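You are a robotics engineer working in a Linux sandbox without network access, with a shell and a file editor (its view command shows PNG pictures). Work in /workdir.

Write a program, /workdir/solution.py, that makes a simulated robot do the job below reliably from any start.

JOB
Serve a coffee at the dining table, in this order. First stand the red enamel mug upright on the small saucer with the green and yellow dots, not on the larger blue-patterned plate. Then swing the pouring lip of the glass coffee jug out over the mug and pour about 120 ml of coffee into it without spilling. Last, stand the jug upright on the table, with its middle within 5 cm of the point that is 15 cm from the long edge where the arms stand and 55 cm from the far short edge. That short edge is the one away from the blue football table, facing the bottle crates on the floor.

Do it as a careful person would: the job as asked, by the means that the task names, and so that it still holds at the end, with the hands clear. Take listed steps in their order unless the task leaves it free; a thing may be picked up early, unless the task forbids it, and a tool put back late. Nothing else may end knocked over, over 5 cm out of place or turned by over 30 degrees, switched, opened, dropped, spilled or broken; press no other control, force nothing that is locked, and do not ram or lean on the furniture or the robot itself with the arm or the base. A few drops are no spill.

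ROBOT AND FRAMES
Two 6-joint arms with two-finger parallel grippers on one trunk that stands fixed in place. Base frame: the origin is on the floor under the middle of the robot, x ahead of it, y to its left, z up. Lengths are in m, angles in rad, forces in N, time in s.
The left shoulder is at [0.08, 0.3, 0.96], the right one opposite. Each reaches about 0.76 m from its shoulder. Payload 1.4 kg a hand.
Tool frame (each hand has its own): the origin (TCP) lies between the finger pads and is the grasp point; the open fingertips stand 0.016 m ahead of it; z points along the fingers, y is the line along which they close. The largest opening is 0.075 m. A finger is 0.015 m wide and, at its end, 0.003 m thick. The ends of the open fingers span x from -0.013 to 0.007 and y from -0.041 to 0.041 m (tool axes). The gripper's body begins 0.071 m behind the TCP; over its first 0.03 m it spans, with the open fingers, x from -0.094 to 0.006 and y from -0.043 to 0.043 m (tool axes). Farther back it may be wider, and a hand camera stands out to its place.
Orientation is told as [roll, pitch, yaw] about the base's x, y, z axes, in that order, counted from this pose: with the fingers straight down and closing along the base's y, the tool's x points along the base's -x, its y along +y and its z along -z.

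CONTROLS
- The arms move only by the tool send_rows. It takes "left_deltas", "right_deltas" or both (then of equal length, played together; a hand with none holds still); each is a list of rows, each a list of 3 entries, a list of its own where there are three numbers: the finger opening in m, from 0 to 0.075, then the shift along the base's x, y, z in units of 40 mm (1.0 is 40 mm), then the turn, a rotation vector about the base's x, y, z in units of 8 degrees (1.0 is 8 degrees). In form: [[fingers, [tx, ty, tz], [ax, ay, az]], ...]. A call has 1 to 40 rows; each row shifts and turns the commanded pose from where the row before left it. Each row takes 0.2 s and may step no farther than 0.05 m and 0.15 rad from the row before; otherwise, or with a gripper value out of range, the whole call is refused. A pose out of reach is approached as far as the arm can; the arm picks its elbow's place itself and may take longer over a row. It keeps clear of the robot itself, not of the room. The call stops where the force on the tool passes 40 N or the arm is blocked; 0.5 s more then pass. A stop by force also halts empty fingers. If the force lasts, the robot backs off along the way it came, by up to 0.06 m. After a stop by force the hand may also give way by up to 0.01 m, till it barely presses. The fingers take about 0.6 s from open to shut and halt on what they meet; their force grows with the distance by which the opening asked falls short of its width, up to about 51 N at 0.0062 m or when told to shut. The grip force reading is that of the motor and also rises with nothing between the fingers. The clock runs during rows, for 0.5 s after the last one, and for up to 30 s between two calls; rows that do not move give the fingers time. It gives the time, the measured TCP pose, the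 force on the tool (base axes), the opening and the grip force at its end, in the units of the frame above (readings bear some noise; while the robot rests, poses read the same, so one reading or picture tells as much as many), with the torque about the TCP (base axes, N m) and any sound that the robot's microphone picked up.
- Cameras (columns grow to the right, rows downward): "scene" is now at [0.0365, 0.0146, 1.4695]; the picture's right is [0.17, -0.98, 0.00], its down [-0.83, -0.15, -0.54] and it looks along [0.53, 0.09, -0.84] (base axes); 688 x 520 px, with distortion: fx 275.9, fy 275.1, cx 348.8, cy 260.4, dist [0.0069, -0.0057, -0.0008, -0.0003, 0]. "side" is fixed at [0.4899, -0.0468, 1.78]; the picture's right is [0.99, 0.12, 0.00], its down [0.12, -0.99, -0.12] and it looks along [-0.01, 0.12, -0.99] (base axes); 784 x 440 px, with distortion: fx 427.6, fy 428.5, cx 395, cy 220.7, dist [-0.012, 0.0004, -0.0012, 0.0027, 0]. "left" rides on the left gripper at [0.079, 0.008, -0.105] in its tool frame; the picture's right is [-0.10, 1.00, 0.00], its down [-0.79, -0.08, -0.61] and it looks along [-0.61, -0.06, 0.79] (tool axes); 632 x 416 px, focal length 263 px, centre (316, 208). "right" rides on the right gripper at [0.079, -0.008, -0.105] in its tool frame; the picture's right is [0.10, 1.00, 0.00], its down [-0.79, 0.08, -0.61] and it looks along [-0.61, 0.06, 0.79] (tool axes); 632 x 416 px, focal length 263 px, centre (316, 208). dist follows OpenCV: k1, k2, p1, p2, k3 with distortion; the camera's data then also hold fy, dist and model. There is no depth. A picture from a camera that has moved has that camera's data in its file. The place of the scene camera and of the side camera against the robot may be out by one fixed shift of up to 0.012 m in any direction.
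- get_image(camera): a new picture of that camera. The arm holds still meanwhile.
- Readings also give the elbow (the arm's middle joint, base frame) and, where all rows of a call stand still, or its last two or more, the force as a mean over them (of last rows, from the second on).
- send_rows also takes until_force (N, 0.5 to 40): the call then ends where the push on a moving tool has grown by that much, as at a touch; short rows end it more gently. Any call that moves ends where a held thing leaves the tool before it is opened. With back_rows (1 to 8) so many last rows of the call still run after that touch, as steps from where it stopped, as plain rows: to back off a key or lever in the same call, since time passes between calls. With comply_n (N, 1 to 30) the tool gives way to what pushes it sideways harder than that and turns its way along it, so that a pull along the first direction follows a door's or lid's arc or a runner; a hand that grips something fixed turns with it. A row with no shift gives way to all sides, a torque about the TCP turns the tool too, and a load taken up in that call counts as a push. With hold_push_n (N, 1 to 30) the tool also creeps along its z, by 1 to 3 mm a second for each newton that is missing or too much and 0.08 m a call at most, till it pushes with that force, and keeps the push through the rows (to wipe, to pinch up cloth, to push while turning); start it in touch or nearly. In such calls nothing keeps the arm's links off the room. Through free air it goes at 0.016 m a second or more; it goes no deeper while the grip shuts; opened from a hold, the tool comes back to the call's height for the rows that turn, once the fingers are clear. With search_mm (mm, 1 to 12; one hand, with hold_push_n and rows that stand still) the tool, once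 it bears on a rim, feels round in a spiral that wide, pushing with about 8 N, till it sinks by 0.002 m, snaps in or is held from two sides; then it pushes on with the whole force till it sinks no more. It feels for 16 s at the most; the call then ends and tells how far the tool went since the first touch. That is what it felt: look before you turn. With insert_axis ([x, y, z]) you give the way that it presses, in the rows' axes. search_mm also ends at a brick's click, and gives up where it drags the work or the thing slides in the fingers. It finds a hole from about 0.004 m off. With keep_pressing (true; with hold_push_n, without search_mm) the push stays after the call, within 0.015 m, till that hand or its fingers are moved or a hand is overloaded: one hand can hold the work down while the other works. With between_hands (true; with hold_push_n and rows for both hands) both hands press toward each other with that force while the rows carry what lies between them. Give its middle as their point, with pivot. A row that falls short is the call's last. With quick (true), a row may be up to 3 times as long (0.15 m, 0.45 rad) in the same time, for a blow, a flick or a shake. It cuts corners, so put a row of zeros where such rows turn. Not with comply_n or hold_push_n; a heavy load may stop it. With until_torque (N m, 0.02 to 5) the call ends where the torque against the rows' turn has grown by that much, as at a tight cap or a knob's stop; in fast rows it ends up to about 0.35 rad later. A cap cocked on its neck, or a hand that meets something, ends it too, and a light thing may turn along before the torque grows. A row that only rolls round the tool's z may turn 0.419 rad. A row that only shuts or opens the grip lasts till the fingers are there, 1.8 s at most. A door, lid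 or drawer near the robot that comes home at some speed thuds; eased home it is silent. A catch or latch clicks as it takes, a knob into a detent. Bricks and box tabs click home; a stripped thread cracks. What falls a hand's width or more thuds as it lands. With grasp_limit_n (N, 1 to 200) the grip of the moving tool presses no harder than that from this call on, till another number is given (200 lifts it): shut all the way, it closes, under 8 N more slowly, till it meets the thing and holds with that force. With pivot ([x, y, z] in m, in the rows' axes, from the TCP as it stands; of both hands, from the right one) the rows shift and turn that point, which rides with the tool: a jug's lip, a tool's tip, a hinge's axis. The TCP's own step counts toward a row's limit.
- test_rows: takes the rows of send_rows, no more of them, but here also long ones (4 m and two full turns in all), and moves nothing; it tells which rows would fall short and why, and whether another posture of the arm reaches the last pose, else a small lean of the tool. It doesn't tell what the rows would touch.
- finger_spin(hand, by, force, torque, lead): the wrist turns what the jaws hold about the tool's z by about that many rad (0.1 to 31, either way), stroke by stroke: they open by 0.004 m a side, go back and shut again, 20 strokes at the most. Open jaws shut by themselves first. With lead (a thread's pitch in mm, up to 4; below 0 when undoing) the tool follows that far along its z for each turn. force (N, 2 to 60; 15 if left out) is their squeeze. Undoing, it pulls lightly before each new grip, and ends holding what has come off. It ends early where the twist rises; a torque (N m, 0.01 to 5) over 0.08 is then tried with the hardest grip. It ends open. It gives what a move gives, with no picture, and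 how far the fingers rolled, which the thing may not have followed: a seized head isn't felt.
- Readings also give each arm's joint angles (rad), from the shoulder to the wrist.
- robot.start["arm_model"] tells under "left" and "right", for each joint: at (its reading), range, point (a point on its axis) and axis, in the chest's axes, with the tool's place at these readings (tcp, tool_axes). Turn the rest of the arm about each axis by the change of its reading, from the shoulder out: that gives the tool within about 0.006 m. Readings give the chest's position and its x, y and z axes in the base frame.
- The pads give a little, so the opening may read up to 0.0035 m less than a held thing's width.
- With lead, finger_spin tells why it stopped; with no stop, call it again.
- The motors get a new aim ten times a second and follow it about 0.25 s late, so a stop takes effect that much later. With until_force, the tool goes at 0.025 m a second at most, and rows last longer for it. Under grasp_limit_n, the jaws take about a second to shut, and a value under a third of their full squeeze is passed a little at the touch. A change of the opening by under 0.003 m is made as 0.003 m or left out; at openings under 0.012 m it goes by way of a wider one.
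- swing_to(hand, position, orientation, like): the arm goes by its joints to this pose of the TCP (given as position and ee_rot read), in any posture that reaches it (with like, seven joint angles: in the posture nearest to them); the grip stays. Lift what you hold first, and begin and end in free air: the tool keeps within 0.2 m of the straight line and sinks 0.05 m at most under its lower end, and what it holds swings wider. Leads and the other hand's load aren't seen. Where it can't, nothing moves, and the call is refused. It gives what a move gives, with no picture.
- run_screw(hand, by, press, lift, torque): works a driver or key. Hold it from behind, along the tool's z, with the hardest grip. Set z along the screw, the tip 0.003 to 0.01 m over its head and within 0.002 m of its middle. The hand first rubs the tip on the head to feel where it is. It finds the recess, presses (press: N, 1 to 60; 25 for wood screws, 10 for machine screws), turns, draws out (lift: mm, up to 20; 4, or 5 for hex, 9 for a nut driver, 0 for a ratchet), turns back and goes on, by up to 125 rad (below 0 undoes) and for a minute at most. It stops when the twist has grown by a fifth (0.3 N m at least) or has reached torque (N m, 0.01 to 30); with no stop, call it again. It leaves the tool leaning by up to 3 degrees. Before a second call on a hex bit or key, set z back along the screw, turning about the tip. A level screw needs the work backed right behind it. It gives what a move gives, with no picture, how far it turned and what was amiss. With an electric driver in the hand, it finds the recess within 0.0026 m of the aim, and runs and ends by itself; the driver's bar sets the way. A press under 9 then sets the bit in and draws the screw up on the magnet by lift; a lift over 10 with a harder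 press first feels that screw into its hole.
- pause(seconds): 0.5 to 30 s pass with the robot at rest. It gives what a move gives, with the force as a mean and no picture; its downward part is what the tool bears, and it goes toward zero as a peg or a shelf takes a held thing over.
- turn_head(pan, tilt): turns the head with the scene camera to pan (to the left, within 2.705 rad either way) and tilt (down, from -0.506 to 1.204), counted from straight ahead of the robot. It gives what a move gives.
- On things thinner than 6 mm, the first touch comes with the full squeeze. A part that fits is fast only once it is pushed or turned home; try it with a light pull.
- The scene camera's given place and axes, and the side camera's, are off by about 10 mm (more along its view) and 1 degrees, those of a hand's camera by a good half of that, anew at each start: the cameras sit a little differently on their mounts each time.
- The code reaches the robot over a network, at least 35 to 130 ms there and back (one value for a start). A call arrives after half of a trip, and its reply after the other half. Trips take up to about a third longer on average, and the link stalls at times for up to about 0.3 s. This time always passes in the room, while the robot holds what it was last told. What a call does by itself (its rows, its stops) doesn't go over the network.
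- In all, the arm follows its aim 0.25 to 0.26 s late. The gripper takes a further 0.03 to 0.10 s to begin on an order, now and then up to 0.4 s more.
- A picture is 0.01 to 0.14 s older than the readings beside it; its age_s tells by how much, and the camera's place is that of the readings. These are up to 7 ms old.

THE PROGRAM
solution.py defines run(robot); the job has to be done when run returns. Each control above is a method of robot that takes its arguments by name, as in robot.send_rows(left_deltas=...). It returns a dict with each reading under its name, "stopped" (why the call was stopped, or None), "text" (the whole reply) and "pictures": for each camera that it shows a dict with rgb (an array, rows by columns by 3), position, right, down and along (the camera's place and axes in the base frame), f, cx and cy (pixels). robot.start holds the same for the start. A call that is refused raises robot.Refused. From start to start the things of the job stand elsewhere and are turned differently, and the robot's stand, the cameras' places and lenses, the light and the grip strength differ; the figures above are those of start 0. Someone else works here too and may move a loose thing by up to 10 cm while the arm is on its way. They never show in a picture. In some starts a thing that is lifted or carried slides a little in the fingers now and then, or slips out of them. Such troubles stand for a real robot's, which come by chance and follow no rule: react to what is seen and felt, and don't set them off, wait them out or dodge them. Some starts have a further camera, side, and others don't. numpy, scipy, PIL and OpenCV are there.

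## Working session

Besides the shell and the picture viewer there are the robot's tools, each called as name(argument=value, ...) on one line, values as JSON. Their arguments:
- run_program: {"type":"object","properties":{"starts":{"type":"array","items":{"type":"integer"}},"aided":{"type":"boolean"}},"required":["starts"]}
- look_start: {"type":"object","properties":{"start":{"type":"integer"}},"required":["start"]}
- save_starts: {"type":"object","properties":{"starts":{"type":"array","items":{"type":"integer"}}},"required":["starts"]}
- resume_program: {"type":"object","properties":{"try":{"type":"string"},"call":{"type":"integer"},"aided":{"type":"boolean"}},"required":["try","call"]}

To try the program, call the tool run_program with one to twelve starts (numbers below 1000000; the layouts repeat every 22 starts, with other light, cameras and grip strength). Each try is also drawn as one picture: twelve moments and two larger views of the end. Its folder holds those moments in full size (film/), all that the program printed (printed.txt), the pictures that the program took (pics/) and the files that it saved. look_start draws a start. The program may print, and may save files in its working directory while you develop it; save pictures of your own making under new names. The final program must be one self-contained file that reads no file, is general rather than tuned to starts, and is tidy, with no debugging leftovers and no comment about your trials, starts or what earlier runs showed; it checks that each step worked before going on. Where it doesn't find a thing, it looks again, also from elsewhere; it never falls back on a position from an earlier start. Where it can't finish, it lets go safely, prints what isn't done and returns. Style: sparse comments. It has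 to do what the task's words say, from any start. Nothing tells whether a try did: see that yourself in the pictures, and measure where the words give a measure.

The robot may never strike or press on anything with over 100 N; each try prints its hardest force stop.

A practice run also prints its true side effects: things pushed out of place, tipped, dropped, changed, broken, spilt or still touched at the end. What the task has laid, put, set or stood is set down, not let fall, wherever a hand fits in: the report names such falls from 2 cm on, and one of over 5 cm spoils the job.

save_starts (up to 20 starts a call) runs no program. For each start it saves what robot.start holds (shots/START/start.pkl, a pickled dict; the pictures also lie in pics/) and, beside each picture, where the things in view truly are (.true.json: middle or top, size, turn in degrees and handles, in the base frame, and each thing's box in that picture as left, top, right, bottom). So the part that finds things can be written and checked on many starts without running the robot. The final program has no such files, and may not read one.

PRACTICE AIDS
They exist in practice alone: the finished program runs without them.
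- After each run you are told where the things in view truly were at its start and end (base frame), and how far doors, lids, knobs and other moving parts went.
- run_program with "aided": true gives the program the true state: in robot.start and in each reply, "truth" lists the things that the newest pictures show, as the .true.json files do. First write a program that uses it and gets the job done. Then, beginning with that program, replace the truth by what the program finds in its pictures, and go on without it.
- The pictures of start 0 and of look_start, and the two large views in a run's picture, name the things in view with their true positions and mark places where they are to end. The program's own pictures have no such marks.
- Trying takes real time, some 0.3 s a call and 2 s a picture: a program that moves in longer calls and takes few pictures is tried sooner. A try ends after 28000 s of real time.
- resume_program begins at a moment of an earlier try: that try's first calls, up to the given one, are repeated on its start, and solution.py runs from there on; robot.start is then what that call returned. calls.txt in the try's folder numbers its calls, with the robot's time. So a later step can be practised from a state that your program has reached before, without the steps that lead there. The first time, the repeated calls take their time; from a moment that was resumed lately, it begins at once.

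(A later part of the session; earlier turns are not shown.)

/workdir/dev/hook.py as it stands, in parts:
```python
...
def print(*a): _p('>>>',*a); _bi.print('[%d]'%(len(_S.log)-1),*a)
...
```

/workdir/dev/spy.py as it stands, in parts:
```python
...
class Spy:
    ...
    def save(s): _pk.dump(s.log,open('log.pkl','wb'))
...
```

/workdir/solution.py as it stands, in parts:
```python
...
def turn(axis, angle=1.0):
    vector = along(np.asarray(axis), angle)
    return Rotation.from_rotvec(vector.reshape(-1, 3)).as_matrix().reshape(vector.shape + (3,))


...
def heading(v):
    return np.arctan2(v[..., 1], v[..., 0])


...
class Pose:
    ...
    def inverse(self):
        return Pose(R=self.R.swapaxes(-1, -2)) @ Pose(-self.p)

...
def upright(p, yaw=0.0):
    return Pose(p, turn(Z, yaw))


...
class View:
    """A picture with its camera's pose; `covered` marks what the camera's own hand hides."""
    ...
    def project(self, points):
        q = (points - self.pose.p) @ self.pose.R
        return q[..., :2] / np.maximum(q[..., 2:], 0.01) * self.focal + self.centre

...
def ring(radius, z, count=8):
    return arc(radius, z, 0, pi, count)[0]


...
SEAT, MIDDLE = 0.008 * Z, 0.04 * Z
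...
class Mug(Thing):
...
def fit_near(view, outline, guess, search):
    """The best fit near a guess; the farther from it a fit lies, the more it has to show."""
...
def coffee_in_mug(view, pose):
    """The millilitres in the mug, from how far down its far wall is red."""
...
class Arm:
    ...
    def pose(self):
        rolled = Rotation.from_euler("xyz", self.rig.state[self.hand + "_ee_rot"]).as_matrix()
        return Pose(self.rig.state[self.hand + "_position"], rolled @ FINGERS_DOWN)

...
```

View /workdir/runs/123_start283/film.png

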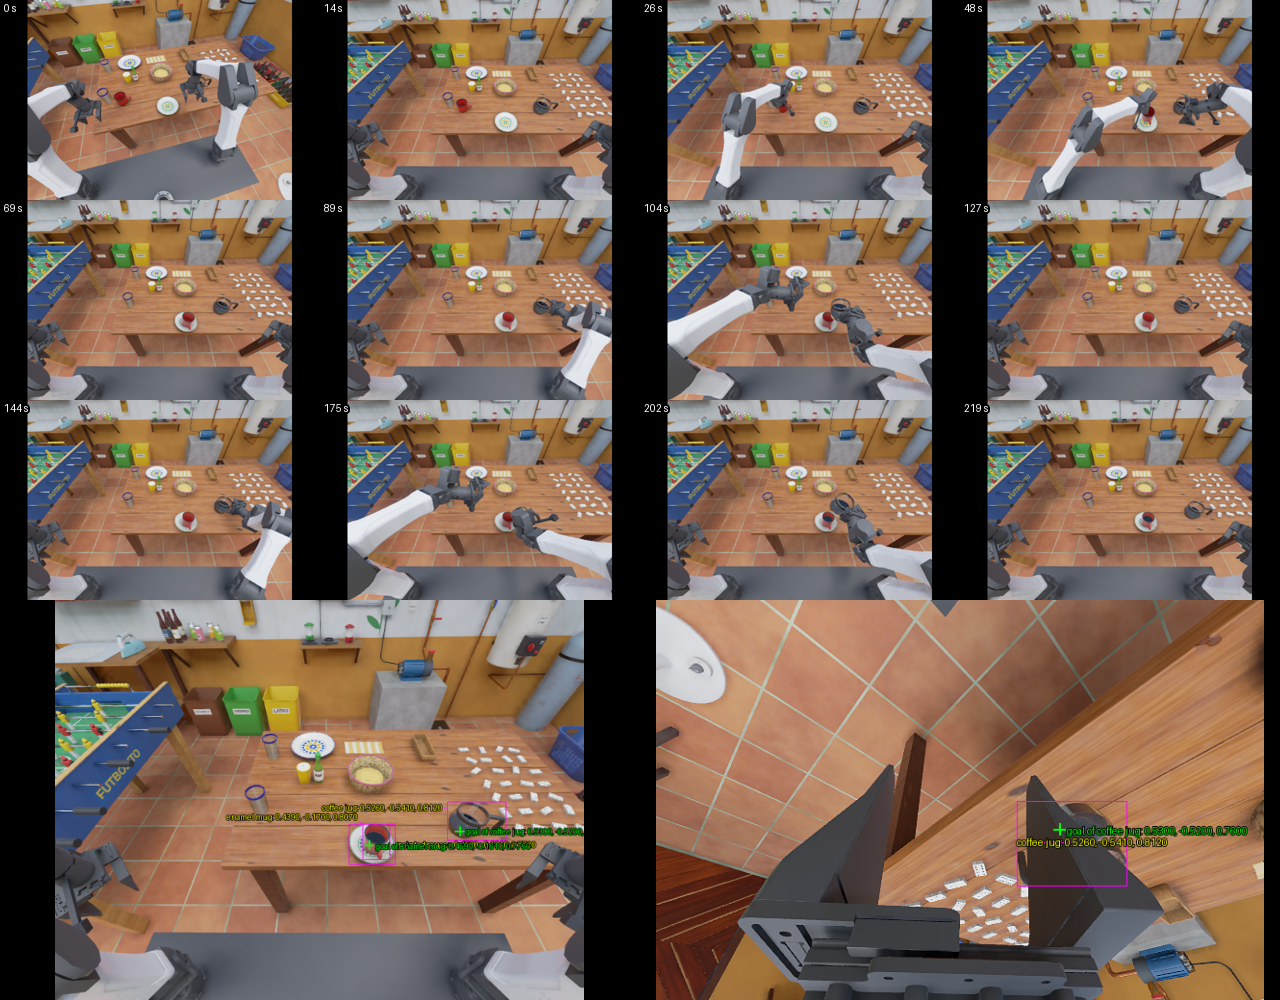

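View /workdir/runs/123_start276/film.png

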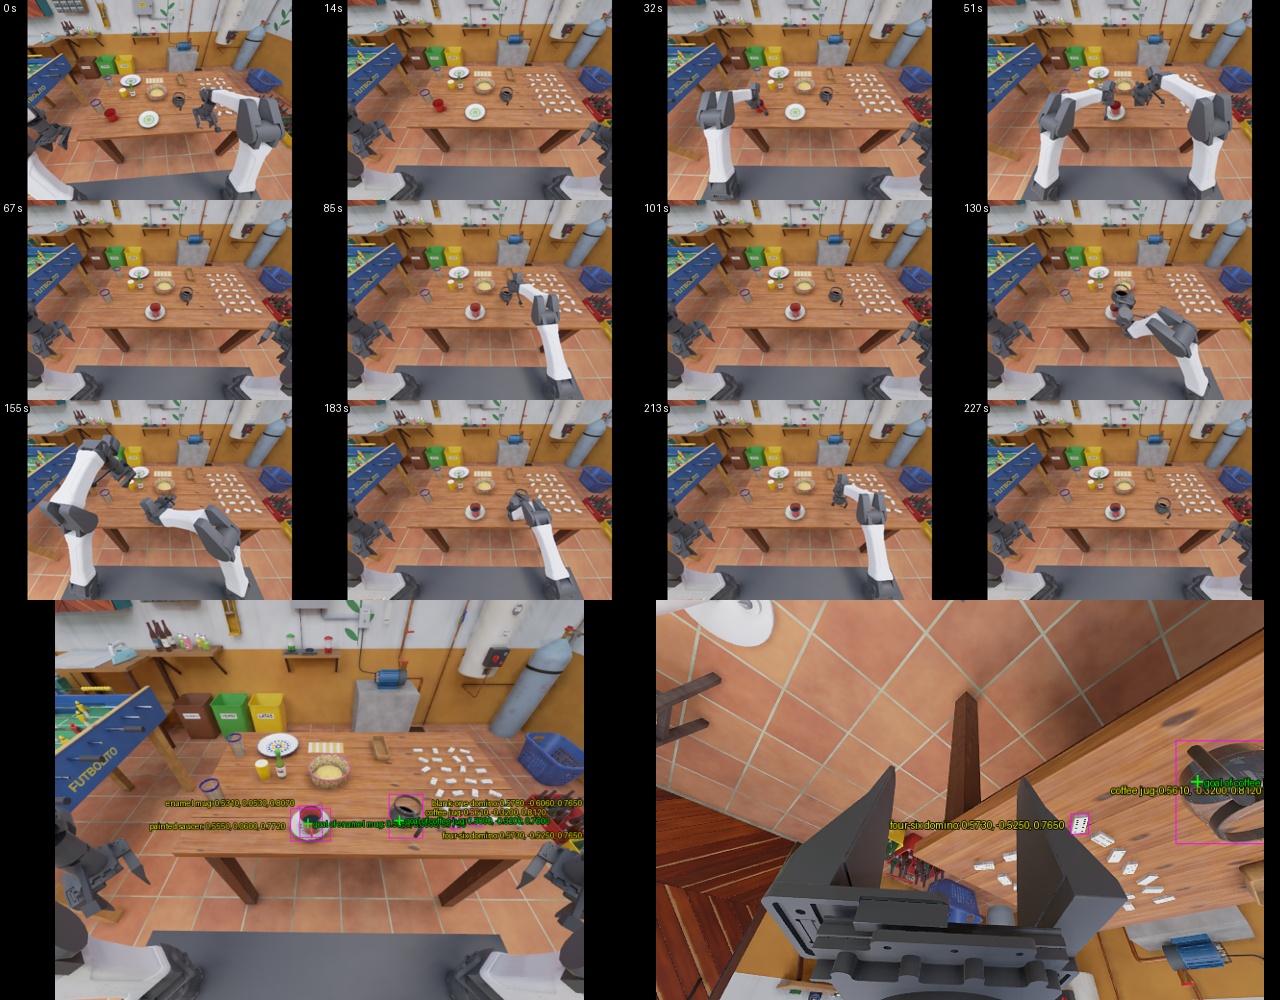

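```bash
cd /workdir && cat > /tmp/l283.py <<'E'
import sys,json,numpy as np,cv2
sys.path.insert(0,'/workdir')
import solution as S
from PIL import Image
def load(p):
    d=json.load(open(p[:-4]+'.json')); d['rgb']=np.array(Image.open(p).convert('RGB')); return d
mug=S.Mug(); tiles=[]
for k in (104,107,109,111,114):
    d=load('runs/123_start283/pics/%03d_left.png'%k); v=S.View(d)
    f=S.fit_near(v,mug.body,S.upright([0.457,-0.168,S.TABLE_Z+S.SEAT[2]],0),S.FIRST_LOOK); f=S.fit_near(v,mug.body,f.pose,S.FIRST_LOOK)
    ml=S.coffee_in_mug(v,f.pose); print(k,round(f.quality,2),round(ml))
    c=v.project(f.pose(0.06*S.Z)); z=4; h=45; x0,y0=int(c[0])-h,int(c[1])-h
    im=cv2.resize(d['rgb'][y0:y0+2*h,x0:x0+2*h],None,fx=z,fy=z,interpolation=cv2.INTER_CUBIC); im=(255*(im/255.)**0.6).astype(np.uint8)
    facing=S.heading(f.pose.inverse(v.pose.p))
    for vol,col in((60,(255,0,255)),(90,(0,255,255)),(120,(0,255,0))):
        w=f.pose(S.ring(S.MUG_BORE,S.MUG_FLOOR+vol/1e6/np.pi/S.MUG_BORE**2,72)[24:49:4]@S.turn(S.Z,facing+np.pi).T)
        for u in v.project(w): cv2.circle(im,tuple(int(round(t)) for t in ((u-[x0,y0]+0.5)*z-0.5)),1,col,-1)
    cv2.putText(im,'%d %.0f ml'%(k,ml),(4,16),0,0.55,(255,255,255),2); tiles.append(im)
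Image.fromarray(np.hstack(tiles[1:])).save('v/a.png')
E
python /tmp/l283.py; grep -n "def coffee_in_mug" -A24 solution.py
```

```text
104 0.76 0
107 0.75 0
109 0.73 89
111 0.73 86
114 0.73 126
739:def coffee_in_mug(view, pose):
740-    """The millilitres in the mug, from how far down its far wall is red."""
741-    heights = np.arange(0.07, MUG_FLOOR, -0.0002)
742-    facing = heading(pose.inverse(view.pose.p))
743-    wall = pose(ring(MUG_BORE, 0, 72)[27:45] @ turn(Z, facing + pi).T + along(Z, heights)[:, None])
744-    r, g, _ = np.moveaxis(view.colours(view.project(wall)), -1, 0)
745-    red = np.median((r - g) / (r + g + 20), axis=1)
746-    wet = heights[red < 0.45 * np.maximum.accumulate(red)]
747-    return 1e6 * pi * MUG_BORE ** 2 * (wet.max(initial=MUG_FLOOR) - MUG_FLOOR)
748-
749-# ---------------------------------------------------------------- the robot
750-
751-def step(a, b):
752-    return b.p - a.p, turn_vector(b.R @ a.R.T)
753-
754-
755-def stepped(pose, shift, twist):
756-    return Pose(pose.p + shift, turn(twist) @ pose.R)
757-
758-
759-def eased(knots, speed, spin, most):
760-    """Poses 0.2 s apart along straight legs, easing in and out; speed in m/s, spin in rad/s."""
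761-    legs = [step(a, b) for a, b in zip(knots, knots[1:])]
762-    times = np.cumsum([0] + [max(norm(shift) / speed, norm(twist) / spin, 1e-3) for shift, twist in legs])
763-    ramp = min(3, int(times[-1] / 0.4))
```

View /workdir/v/a.png

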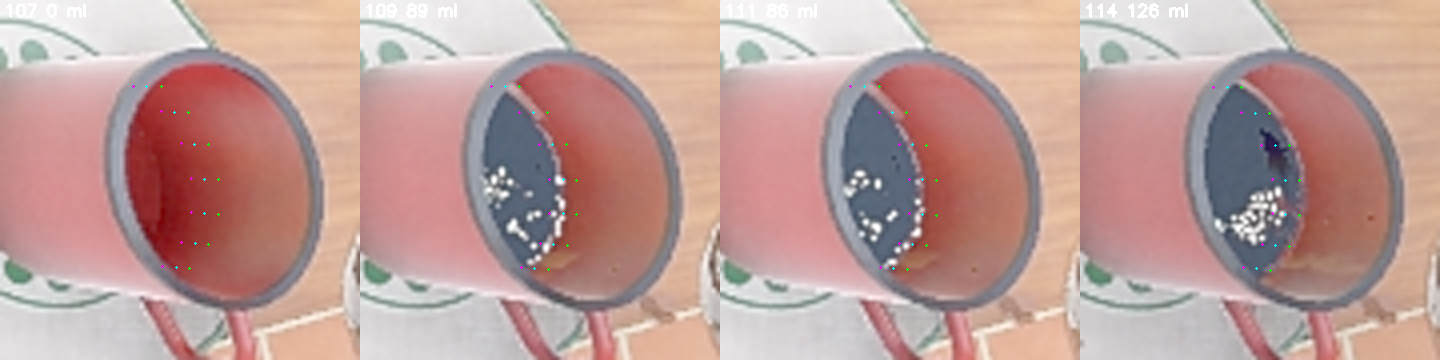

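run_program(starts=[287,288,289,290,291,292,293,294,295,296], aided=false)

```text
start 287: the program ran to its end; ended at 239 s after 122 calls; force stops 0; side effects: none; picture: runs/124_start287/film.png
truly, at the start (base frame, m): enamel mug middle [0.534, 0.272, 0.799], turned 64.0 degrees; painted saucer middle [0.551, 0.085, 0.772], turned -96.0 degrees; coffee jug middle [0.558, -0.121, 0.812], turned -1.0 degrees; dining table top [0.9, -0.05, 0.76], turned 0.0 degrees; four-six domino middle [0.623, -0.425, 0.765], turned 146.0 degrees; blank-one domino middle [0.628, -0.506, 0.765], turned -111.0 degrees; six-six domino middle [0.702, -0.414, 0.765], turned -169.0 degrees; one-three domino middle [0.71, -0.498, 0.765], turned 95.0 degrees; one-two domino middle [0.636, -0.586, 0.765], turned 72.0 degrees; green chilli sauce bottle middle [0.781, 0.28, 0.837], turned -90.0 degrees; blank-two domino middle [0.785, -0.418, 0.765], turned 143.0 degrees; blue-rimmed glass middle [0.725, 0.57, 0.818], turned 10.0 degrees; two-five domino middle [0.713, -0.583, 0.765], turned 116.0 degrees; two-six domino middle [0.625, -0.668, 0.765], turned 58.0 degrees
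truly, at the end (base frame, m): enamel mug middle [0.559, 0.081, 0.807], turned 4.0 degrees; painted saucer middle [0.551, 0.085, 0.772], turned -96.0 degrees; coffee jug middle [0.596, -0.223, 0.812], turned -74.0 degrees; dining table top [0.9, -0.05, 0.76], turned 0.0 degrees

start 288: the program ran to its end; ended at 209 s after 102 calls; force stops 0; side effects: none; picture: runs/124_start288/film.png
truly, at the start (base frame, m): enamel mug middle [0.516, 0.253, 0.799], turned -177.0 degrees; painted saucer middle [0.576, -0.089, 0.772], turned -133.0 degrees; coffee jug middle [0.666, -0.274, 0.812], turned -89.0 degrees; dining table top [0.85, -0.15, 0.76], turned 0.0 degrees; four-six domino middle [0.573, -0.525, 0.765], turned 146.0 degrees; blue-rimmed glass middle [0.675, 0.47, 0.818], turned 10.0 degrees; six-six domino middle [0.652, -0.514, 0.765], turned -169.0 degrees; blank-one domino middle [0.578, -0.606, 0.765], turned -111.0 degrees; one-three domino middle [0.66, -0.598, 0.765], turned 95.0 degrees; blank-two domino middle [0.735, -0.518, 0.765], turned 143.0 degrees; one-two domino middle [0.586, -0.686, 0.765], turned 72.0 degrees
truly, at the end (base frame, m): enamel mug middle [0.56, -0.089, 0.807], turned 164.0 degrees; painted saucer middle [0.576, -0.089, 0.772], turned -133.0 degrees; coffee jug middle [0.582, -0.327, 0.812], turned 24.0 degrees; dining table top [0.85, -0.15, 0.76], turned 0.0 degrees; four-six domino middle [0.573, -0.525, 0.765], turned 146.0 degrees; blank-one domino middle [0.578, -0.606, 0.765], turned -111.0 degrees
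the mug has been moved

start 289: the program ran to its end; ended at 239 s after 119 calls; force stops 0; side effects: none; picture: runs/124_start289/film.png
truly, at the start (base frame, m): enamel mug middle [0.653, 0.267, 0.799], turned 140.0 degrees; painted saucer middle [0.543, -0.04, 0.772], turned 166.0 degrees; coffee jug middle [0.5, -0.261, 0.812], turned -151.0 degrees; dining table top [0.85, -0.15, 0.76], turned 0.0 degrees; four-six domino middle [0.573, -0.525, 0.765], turned 146.0 degrees; blue-rimmed glass middle [0.675, 0.47, 0.818], turned 10.0 degrees; six-six domino middle [0.652, -0.514, 0.765], turned -169.0 degrees; blank-one domino middle [0.578, -0.606, 0.765], turned -111.0 degrees; one-three domino middle [0.66, -0.598, 0.765], turned 95.0 degrees; blank-two domino middle [0.735, -0.518, 0.765], turned 143.0 degrees; one-two domino middle [0.586, -0.686, 0.765], turned 72.0 degrees
truly, at the end (base frame, m): enamel mug middle [0.521, -0.041, 0.807], turned 176.0 degrees; painted saucer middle [0.543, -0.04, 0.772], turned 166.0 degrees; coffee jug middle [0.572, -0.328, 0.812], turned -78.0 degrees; dining table top [0.85, -0.15, 0.76], turned 0.0 degrees; four-six domino middle [0.573, -0.525, 0.765], turned 146.0 degrees; blank-one domino middle [0.578, -0.606, 0.765], turned -111.0 degrees

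start 290: the program ran to its end; ended at 214 s after 100 calls; force stops 0; side effects: none; picture: runs/124_start290/film.png
truly, at the start (base frame, m): enamel mug middle [0.631, 0.414, 0.799], turned -62.0 degrees; painted saucer middle [0.533, 0.186, 0.772], turned -159.0 degrees; coffee jug middle [0.682, -0.104, 0.812], turned 77.0 degrees; four-six domino middle [0.573, -0.375, 0.765], turned 146.0 degrees; blank-one domino middle [0.578, -0.456, 0.765], turned -111.0 degrees; six-six domino middle [0.652, -0.364, 0.765], turned -169.0 degrees; one-three domino middle [0.66, -0.448, 0.765], turned 95.0 degrees; one-two domino middle [0.586, -0.536, 0.765], turned 72.0 degrees; blank-two domino middle [0.735, -0.368, 0.765], turned 143.0 degrees; two-five domino middle [0.663, -0.533, 0.765], turned 116.0 degrees; two-six domino middle [0.575, -0.618, 0.765], turned 58.0 degrees; three-four domino middle [0.736, -0.45, 0.765], turned 100.0 degrees; blue-rimmed glass middle [0.675, 0.62, 0.818], turned 10.0 degrees; three-three domino middle [0.814, -0.367, 0.765], turned 149.0 degrees; two-two domino middle [0.666, -0.627, 0.765], turned -17.0 degrees
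truly, at the end (base frame, m): enamel mug middle [0.55, 0.17, 0.807], turned -18.0 degrees; painted saucer middle [0.533, 0.186, 0.772], turned -159.0 degrees; coffee jug middle [0.576, -0.153, 0.812], turned -149.0 degrees; blank-one domino middle [0.578, -0.456, 0.765], turned -111.0 degrees; four-six domino middle [0.573, -0.375, 0.765], turned 146.0 degrees; one-two domino middle [0.586, -0.536, 0.765], turned 72.0 degrees; two-six domino middle [0.575, -0.618, 0.765], turned 58.0 degrees

start 291: the program ran to its end; ended at 227 s after 111 calls; force stops 0; side effects: none; picture: runs/124_start291/film.png
truly, at the start (base frame, m): enamel mug middle [0.539, 0.303, 0.799], turned -49.0 degrees; painted saucer middle [0.556, 0.112, 0.772], turned -117.0 degrees; coffee jug middle [0.627, -0.161, 0.812], turned 55.0 degrees; dining table top [0.9, -0.05, 0.76], turned 0.0 degrees; four-six domino middle [0.623, -0.425, 0.765], turned 146.0 degrees; blank-one domino middle [0.628, -0.506, 0.765], turned -111.0 degrees; six-six domino middle [0.702, -0.414, 0.765], turned -169.0 degrees; one-three domino middle [0.71, -0.498, 0.765], turned 95.0 degrees; one-two domino middle [0.636, -0.586, 0.765], turned 72.0 degrees; blank-two domino middle [0.785, -0.418, 0.765], turned 143.0 degrees; blue-rimmed glass middle [0.725, 0.57, 0.818], turned 10.0 degrees; two-five domino middle [0.713, -0.583, 0.765], turned 116.0 degrees; two-six domino middle [0.625, -0.668, 0.765], turned 58.0 degrees
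truly, at the end (base frame, m): enamel mug middle [0.564, 0.103, 0.807], turned -8.0 degrees; painted saucer middle [0.556, 0.112, 0.772], turned -117.0 degrees; coffee jug middle [0.626, -0.232, 0.812], turned 32.0 degrees; dining table top [0.9, -0.05, 0.76], turned 0.0 degrees

start 292: the program ran to its end; ended at 192 s after 93 calls; force stops 0; side effects: none; picture: runs/124_start292/film.png
truly, at the start (base frame, m): enamel mug middle [0.62, 0.31, 0.799], turned 22.0 degrees; painted saucer middle [0.525, 0.087, 0.772], turned 150.0 degrees; coffee jug middle [0.556, -0.18, 0.812], turned 146.0 degrees; dining table top [0.85, -0.1, 0.76], turned 0.0 degrees; four-six domino middle [0.573, -0.475, 0.765], turned 146.0 degrees; six-six domino middle [0.652, -0.464, 0.765], turned -169.0 degrees; blank-one domino middle [0.578, -0.556, 0.765], turned -111.0 degrees; blue-rimmed glass middle [0.675, 0.52, 0.818], turned 10.0 degrees; one-three domino middle [0.66, -0.548, 0.765], turned 95.0 degrees; blank-two domino middle [0.735, -0.468, 0.765], turned 143.0 degrees; one-two domino middle [0.586, -0.636, 0.765], turned 72.0 degrees; three-four domino middle [0.736, -0.55, 0.765], turned 100.0 degrees; two-five domino middle [0.663, -0.633, 0.765], turned 116.0 degrees
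truly, at the end (base frame, m): enamel mug middle [0.536, 0.085, 0.807], turned 16.0 degrees; painted saucer middle [0.525, 0.087, 0.772], turned 150.0 degrees; coffee jug middle [0.577, -0.28, 0.812], turned 24.0 degrees; dining table top [0.85, -0.1, 0.76], turned 0.0 degrees; four-six domino middle [0.573, -0.475, 0.765], turned 146.0 degrees; blank-one domino middle [0.578, -0.556, 0.765], turned -111.0 degrees

start 293: the program ran to its end; ended at 246 s after 124 calls; force stops 0; side effects: none; picture: runs/124_start293/film.png
truly, at the start (base frame, m): enamel mug middle [0.528, 0.284, 0.799], turned -92.0 degrees; painted saucer middle [0.553, 0.043, 0.772], turned -14.0 degrees; coffee jug middle [0.616, -0.261, 0.812], turned -128.0 degrees; dining table top [0.9, -0.15, 0.76], turned 0.0 degrees; four-six domino middle [0.623, -0.525, 0.765], turned 146.0 degrees; blue-rimmed glass middle [0.725, 0.47, 0.818], turned 10.0 degrees; six-six domino middle [0.702, -0.514, 0.765], turned -169.0 degrees; blank-one domino middle [0.628, -0.606, 0.765], turned -111.0 degrees; green chilli sauce bottle middle [0.781, 0.18, 0.837], turned -90.0 degrees; one-three domino middle [0.71, -0.598, 0.765], turned 95.0 degrees
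truly, at the end (base frame, m): enamel mug middle [0.534, 0.038, 0.807], turned -172.0 degrees; painted saucer middle [0.553, 0.043, 0.772], turned -14.0 degrees; coffee jug middle [0.632, -0.338, 0.812], turned 20.0 degrees; dining table top [0.9, -0.15, 0.76], turned 0.0 degrees
the mug is not where it was expected

start 294: the program ran to its end; ended at 218 s after 108 calls; force stops 0; side effects: none; picture: runs/124_start294/film.png
truly, at the start (base frame, m): enamel mug middle [0.587, 0.212, 0.799], turned -11.0 degrees; painted saucer middle [0.563, -0.061, 0.772], turned -148.0 degrees; coffee jug middle [0.612, -0.357, 0.812], turned -116.0 degrees; dining table top [0.9, -0.15, 0.76], turned 0.0 degrees; four-six domino middle [0.623, -0.525, 0.765], turned 146.0 degrees; blue-rimmed glass middle [0.725, 0.47, 0.818], turned 10.0 degrees; six-six domino middle [0.702, -0.514, 0.765], turned -169.0 degrees; blank-one domino middle [0.628, -0.606, 0.765], turned -111.0 degrees; one-three domino middle [0.71, -0.598, 0.765], turned 95.0 degrees
truly, at the end (base frame, m): enamel mug middle [0.573, -0.072, 0.807], turned -1.0 degrees; painted saucer middle [0.563, -0.061, 0.772], turned -148.0 degrees; coffee jug middle [0.616, -0.321, 0.812], turned -60.0 degrees; dining table top [0.9, -0.15, 0.76], turned 0.0 degrees
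the mug has been moved

start 295: the program ran to its end; ended at 256 s after 118 calls; force stops 0; side effects: none; picture: runs/124_start295/film.png
truly, at the start (base frame, m): enamel mug middle [0.576, 0.41, 0.799], turned 51.0 degrees; painted saucer middle [0.564, 0.112, 0.772], turned 138.0 degrees; coffee jug middle [0.668, -0.151, 0.812], turned 46.0 degrees; dining table top [0.9, 0.05, 0.76], turned 0.0 degrees; four-six domino middle [0.623, -0.325, 0.765], turned 146.0 degrees; blank-one domino middle [0.628, -0.406, 0.765], turned -111.0 degrees; one-two domino middle [0.636, -0.486, 0.765], turned 72.0 degrees; six-six domino middle [0.702, -0.314, 0.765], turned -169.0 degrees; one-three domino middle [0.71, -0.398, 0.765], turned 95.0 degrees; two-six domino middle [0.625, -0.568, 0.765], turned 58.0 degrees; two-five domino middle [0.713, -0.483, 0.765], turned 116.0 degrees; blank-two domino middle [0.785, -0.318, 0.765], turned 143.0 degrees; three-four domino middle [0.786, -0.4, 0.765], turned 100.0 degrees; two-two domino middle [0.716, -0.577, 0.765], turned -17.0 degrees; blank-three domino middle [0.785, -0.477, 0.765], turned 155.0 degrees
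truly, at the end (base frame, m): enamel mug middle [0.578, 0.108, 0.807], turned 7.0 degrees; painted saucer middle [0.564, 0.112, 0.772], turned 138.0 degrees; coffee jug middle [0.631, -0.114, 0.812], turned -149.0 degrees; dining table top [0.9, 0.05, 0.76], turned 0.0 degrees

start 296: the program ran to its end; ended at 206 s after 104 calls; force stops 0; side effects: none; picture: runs/124_start296/film.png
truly, at the start (base frame, m): enamel mug middle [0.643, 0.286, 0.799], turned -29.0 degrees; painted saucer middle [0.544, 0.082, 0.772], turned 98.0 degrees; coffee jug middle [0.593, -0.212, 0.812], turned 74.0 degrees; four-six domino middle [0.623, -0.525, 0.765], turned 146.0 degrees; blue-rimmed glass middle [0.725, 0.47, 0.818], turned 10.0 degrees; six-six domino middle [0.702, -0.514, 0.765], turned -169.0 degrees; blank-one domino middle [0.628, -0.606, 0.765], turned -111.0 degrees; one-three domino middle [0.71, -0.598, 0.765], turned 95.0 degrees
truly, at the end (base frame, m): enamel mug middle [0.556, 0.077, 0.807], turned -10.0 degrees; painted saucer middle [0.544, 0.082, 0.772], turned 98.0 degrees; coffee jug middle [0.638, -0.325, 0.812], turned 22.0 degrees; dining table top [0.9, -0.15, 0.76], turned 0.0 degrees
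```

```bash
cd /workdir; cmp solution.py runs/124_start296/solution.py && cmp solution.py runs/123_start275/solution.py && echo "same as tried"; mkdir -p old/src15 && cp src/*.py old/src15/; awk 'length>120' solution.py; OMP_NUM_THREADS=1 python dev/level.py 124; for d in runs/124_*; do echo "$d: $(tr '\n' '|' < $d/printed.txt)"; done
python - <<'E'
import numpy as np
D={287:((.596,-.223),(.9,-.05),(.559,.081,4),(.551,.085)),288:((.582,-.327),(.85,-.15),(.56,-.089,164),(.576,-.089)),289:((.572,-.328),(.85,-.15),(.521,-.041,176),(.543,-.04)),290:((.576,-.153),(.85,0),(.55,.17,-18),(.533,.186)),291:((.626,-.232),(.9,-.05),(.564,.103,-8),(.556,.112)),292:((.577,-.28),(.85,-.1),(.536,.085,16),(.525,.087)),293:((.632,-.338),(.9,-.15),(.534,.038,-172),(.553,.043)),294:((.616,-.321),(.9,-.15),(.573,-.072,-1),(.563,-.061)),295:((.631,-.114),(.9,.05),(.578,.108,7),(.564,.112)),296:((.638,-.325),(.9,-.15),(.556,.077,-10),(.544,.082))}
for n,(j,t,m,s) in D.items():
    a=np.radians(m[2]); print(n,'jug mm',round(1e3*np.hypot(j[0]-t[0]+.27,j[1]-t[1]+.17)),'mug mm',round(1e3*np.hypot(m[0]-.0185*np.cos(a)-s[0],m[1]-.0185*np.sin(a)-s[1])))
E
grep -n "open(\|truth\|pickle\|imwrite\|^import\|^from\|sleep" solution.py; grep -n "#" solution.py
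```

```text
same as tried
124_start287 119_left.png q 0.71 ml 119
124_start288 116_left.png q 0.76 ml 120
124_start289 136_left.png q 0.75 ml 125
124_start290 114_right.png q 0.70 ml 125
124_start291 126_left.png q 0.74 ml 123
124_start292 105_left.png q 0.77 ml 118
124_start293 117_left.png q 0.75 ml 121
124_start294 123_left.png q 0.75 ml 116
124_start295 136_right.png q 0.67 ml 121
124_start296 119_left.png q 0.72 ml 118
runs/124_start287: 
runs/124_start288: the mug has been moved|
runs/124_start289: 
runs/124_start290: 
runs/124_start291: 
runs/124_start292: 
runs/124_start293: the mug is not where it was expected|
runs/124_start294: the mug has been moved|
runs/124_start295: 
runs/124_start296: 
287 jug mm 34 mug mm 12
288 jug mm 7 mug mm 5
289 jug mm 11 mug mm 4
290 jug mm 17 mug mm 10
291 jug mm 13 mug mm 12
292 jug mm 10 mug mm 10
293 jug mm 18 mug mm 3
294 jug mm 14 mug mm 14
295 jug mm 6 mug mm 8
296 jug mm 9 mug mm 6
6:import re
7:from collections import namedtuple
9:import cv2
10:import numpy as np
11:from numpy import cos, pi, radians as rad, sin
12:from scipy.ndimage import binary_opening, distance_transform_edt, map_coordinates
13:from scipy.spatial.transform import Rotation
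28:# ---------------------------------------------------------------- geometry
138:# ---------------------------------------------------------------- the arms' reach, bulk and sag
149:# Place along the links (0 shoulder, 1 elbow, 2 and 3 wrist joints) and radius.
225:# ---------------------------------------------------------------- pictures and outlines
273:# An outline is an array of samples: point, tangent, inward direction, and the colour
274:# weights under which the inside is the brighter side.
413:# ---------------------------------------------------------------- the hand in its own camera
453:# ---------------------------------------------------------------- the things
454:# Each has its origin under its middle. The mug's handle points along x, the jug's along -x.
516:# Likenesses take the logarithms of red, green and blue, less those of the table's wood.
688:# How far to search in pixels and in yaw, the shift and turn to expect, and how often to shake a poor fit loose.
749:# ---------------------------------------------------------------- the robot
834:                # A blocked arm sinks from where it stopped, under as much of its load as friction does not bear.
936:# ---------------------------------------------------------------- planning
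937:# An ease is 1 well within reach and clear of everything, and below 0 where a pose cannot be had.
947:# The opening to come with, the widths of a sound grip, the line in the tool frame that it may rock about, and its dips.
1249:# ---------------------------------------------------------------- the job
1298:    # ------------------------------------------------------------ looking
1357:    # ------------------------------------------------------------ moving and gripping
1432:                # A mug that has slid hangs by its bead, and would catch the saucer's edge.
1443:    # ------------------------------------------------------------ the mug
1486:    # ------------------------------------------------------------ the coffee
1606:        # Of a jug that has tipped in the fingers, the table rights the last few degrees.
1641:    # ------------------------------------------------------------ the whole
```

View /workdir/v/level.png

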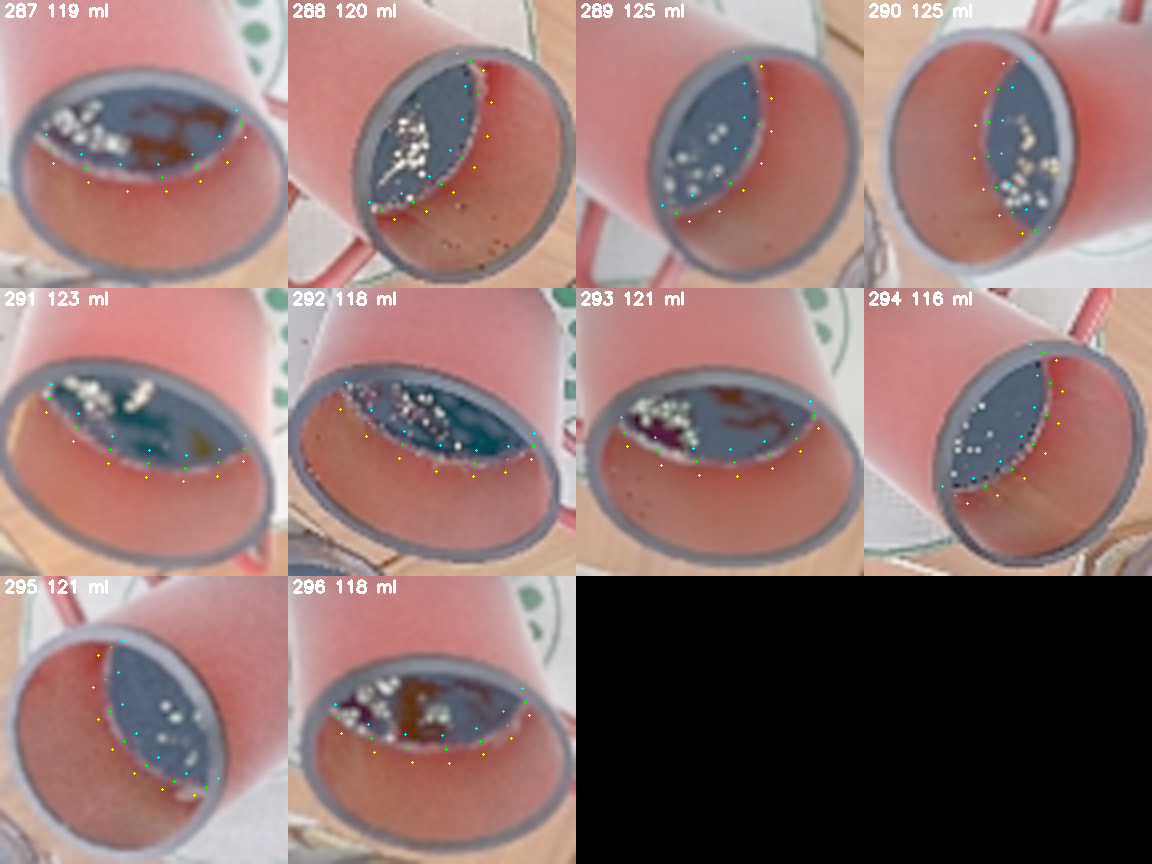

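View /workdir/runs/124_start293/film.png

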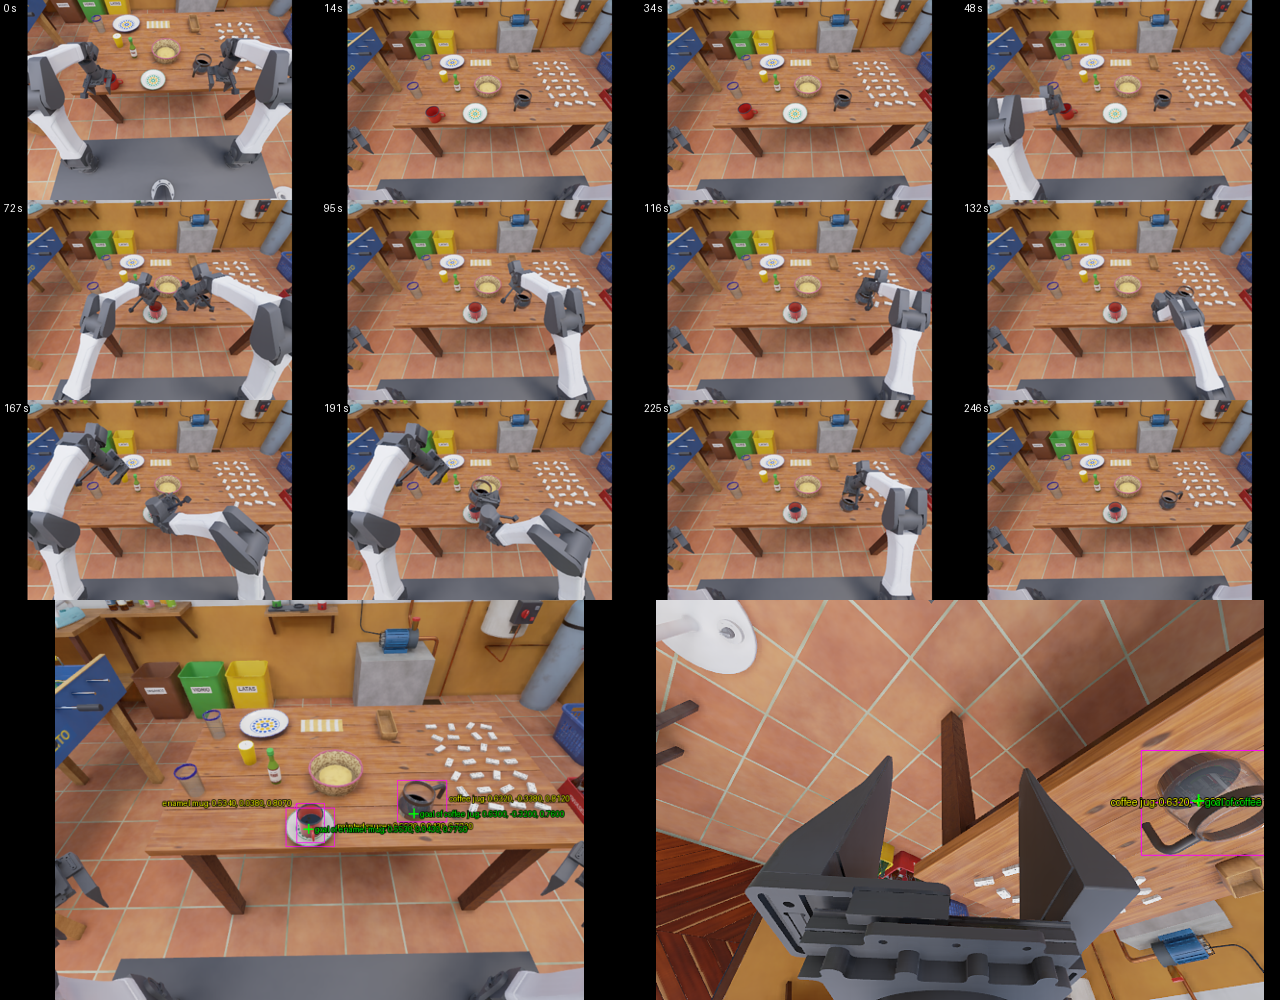

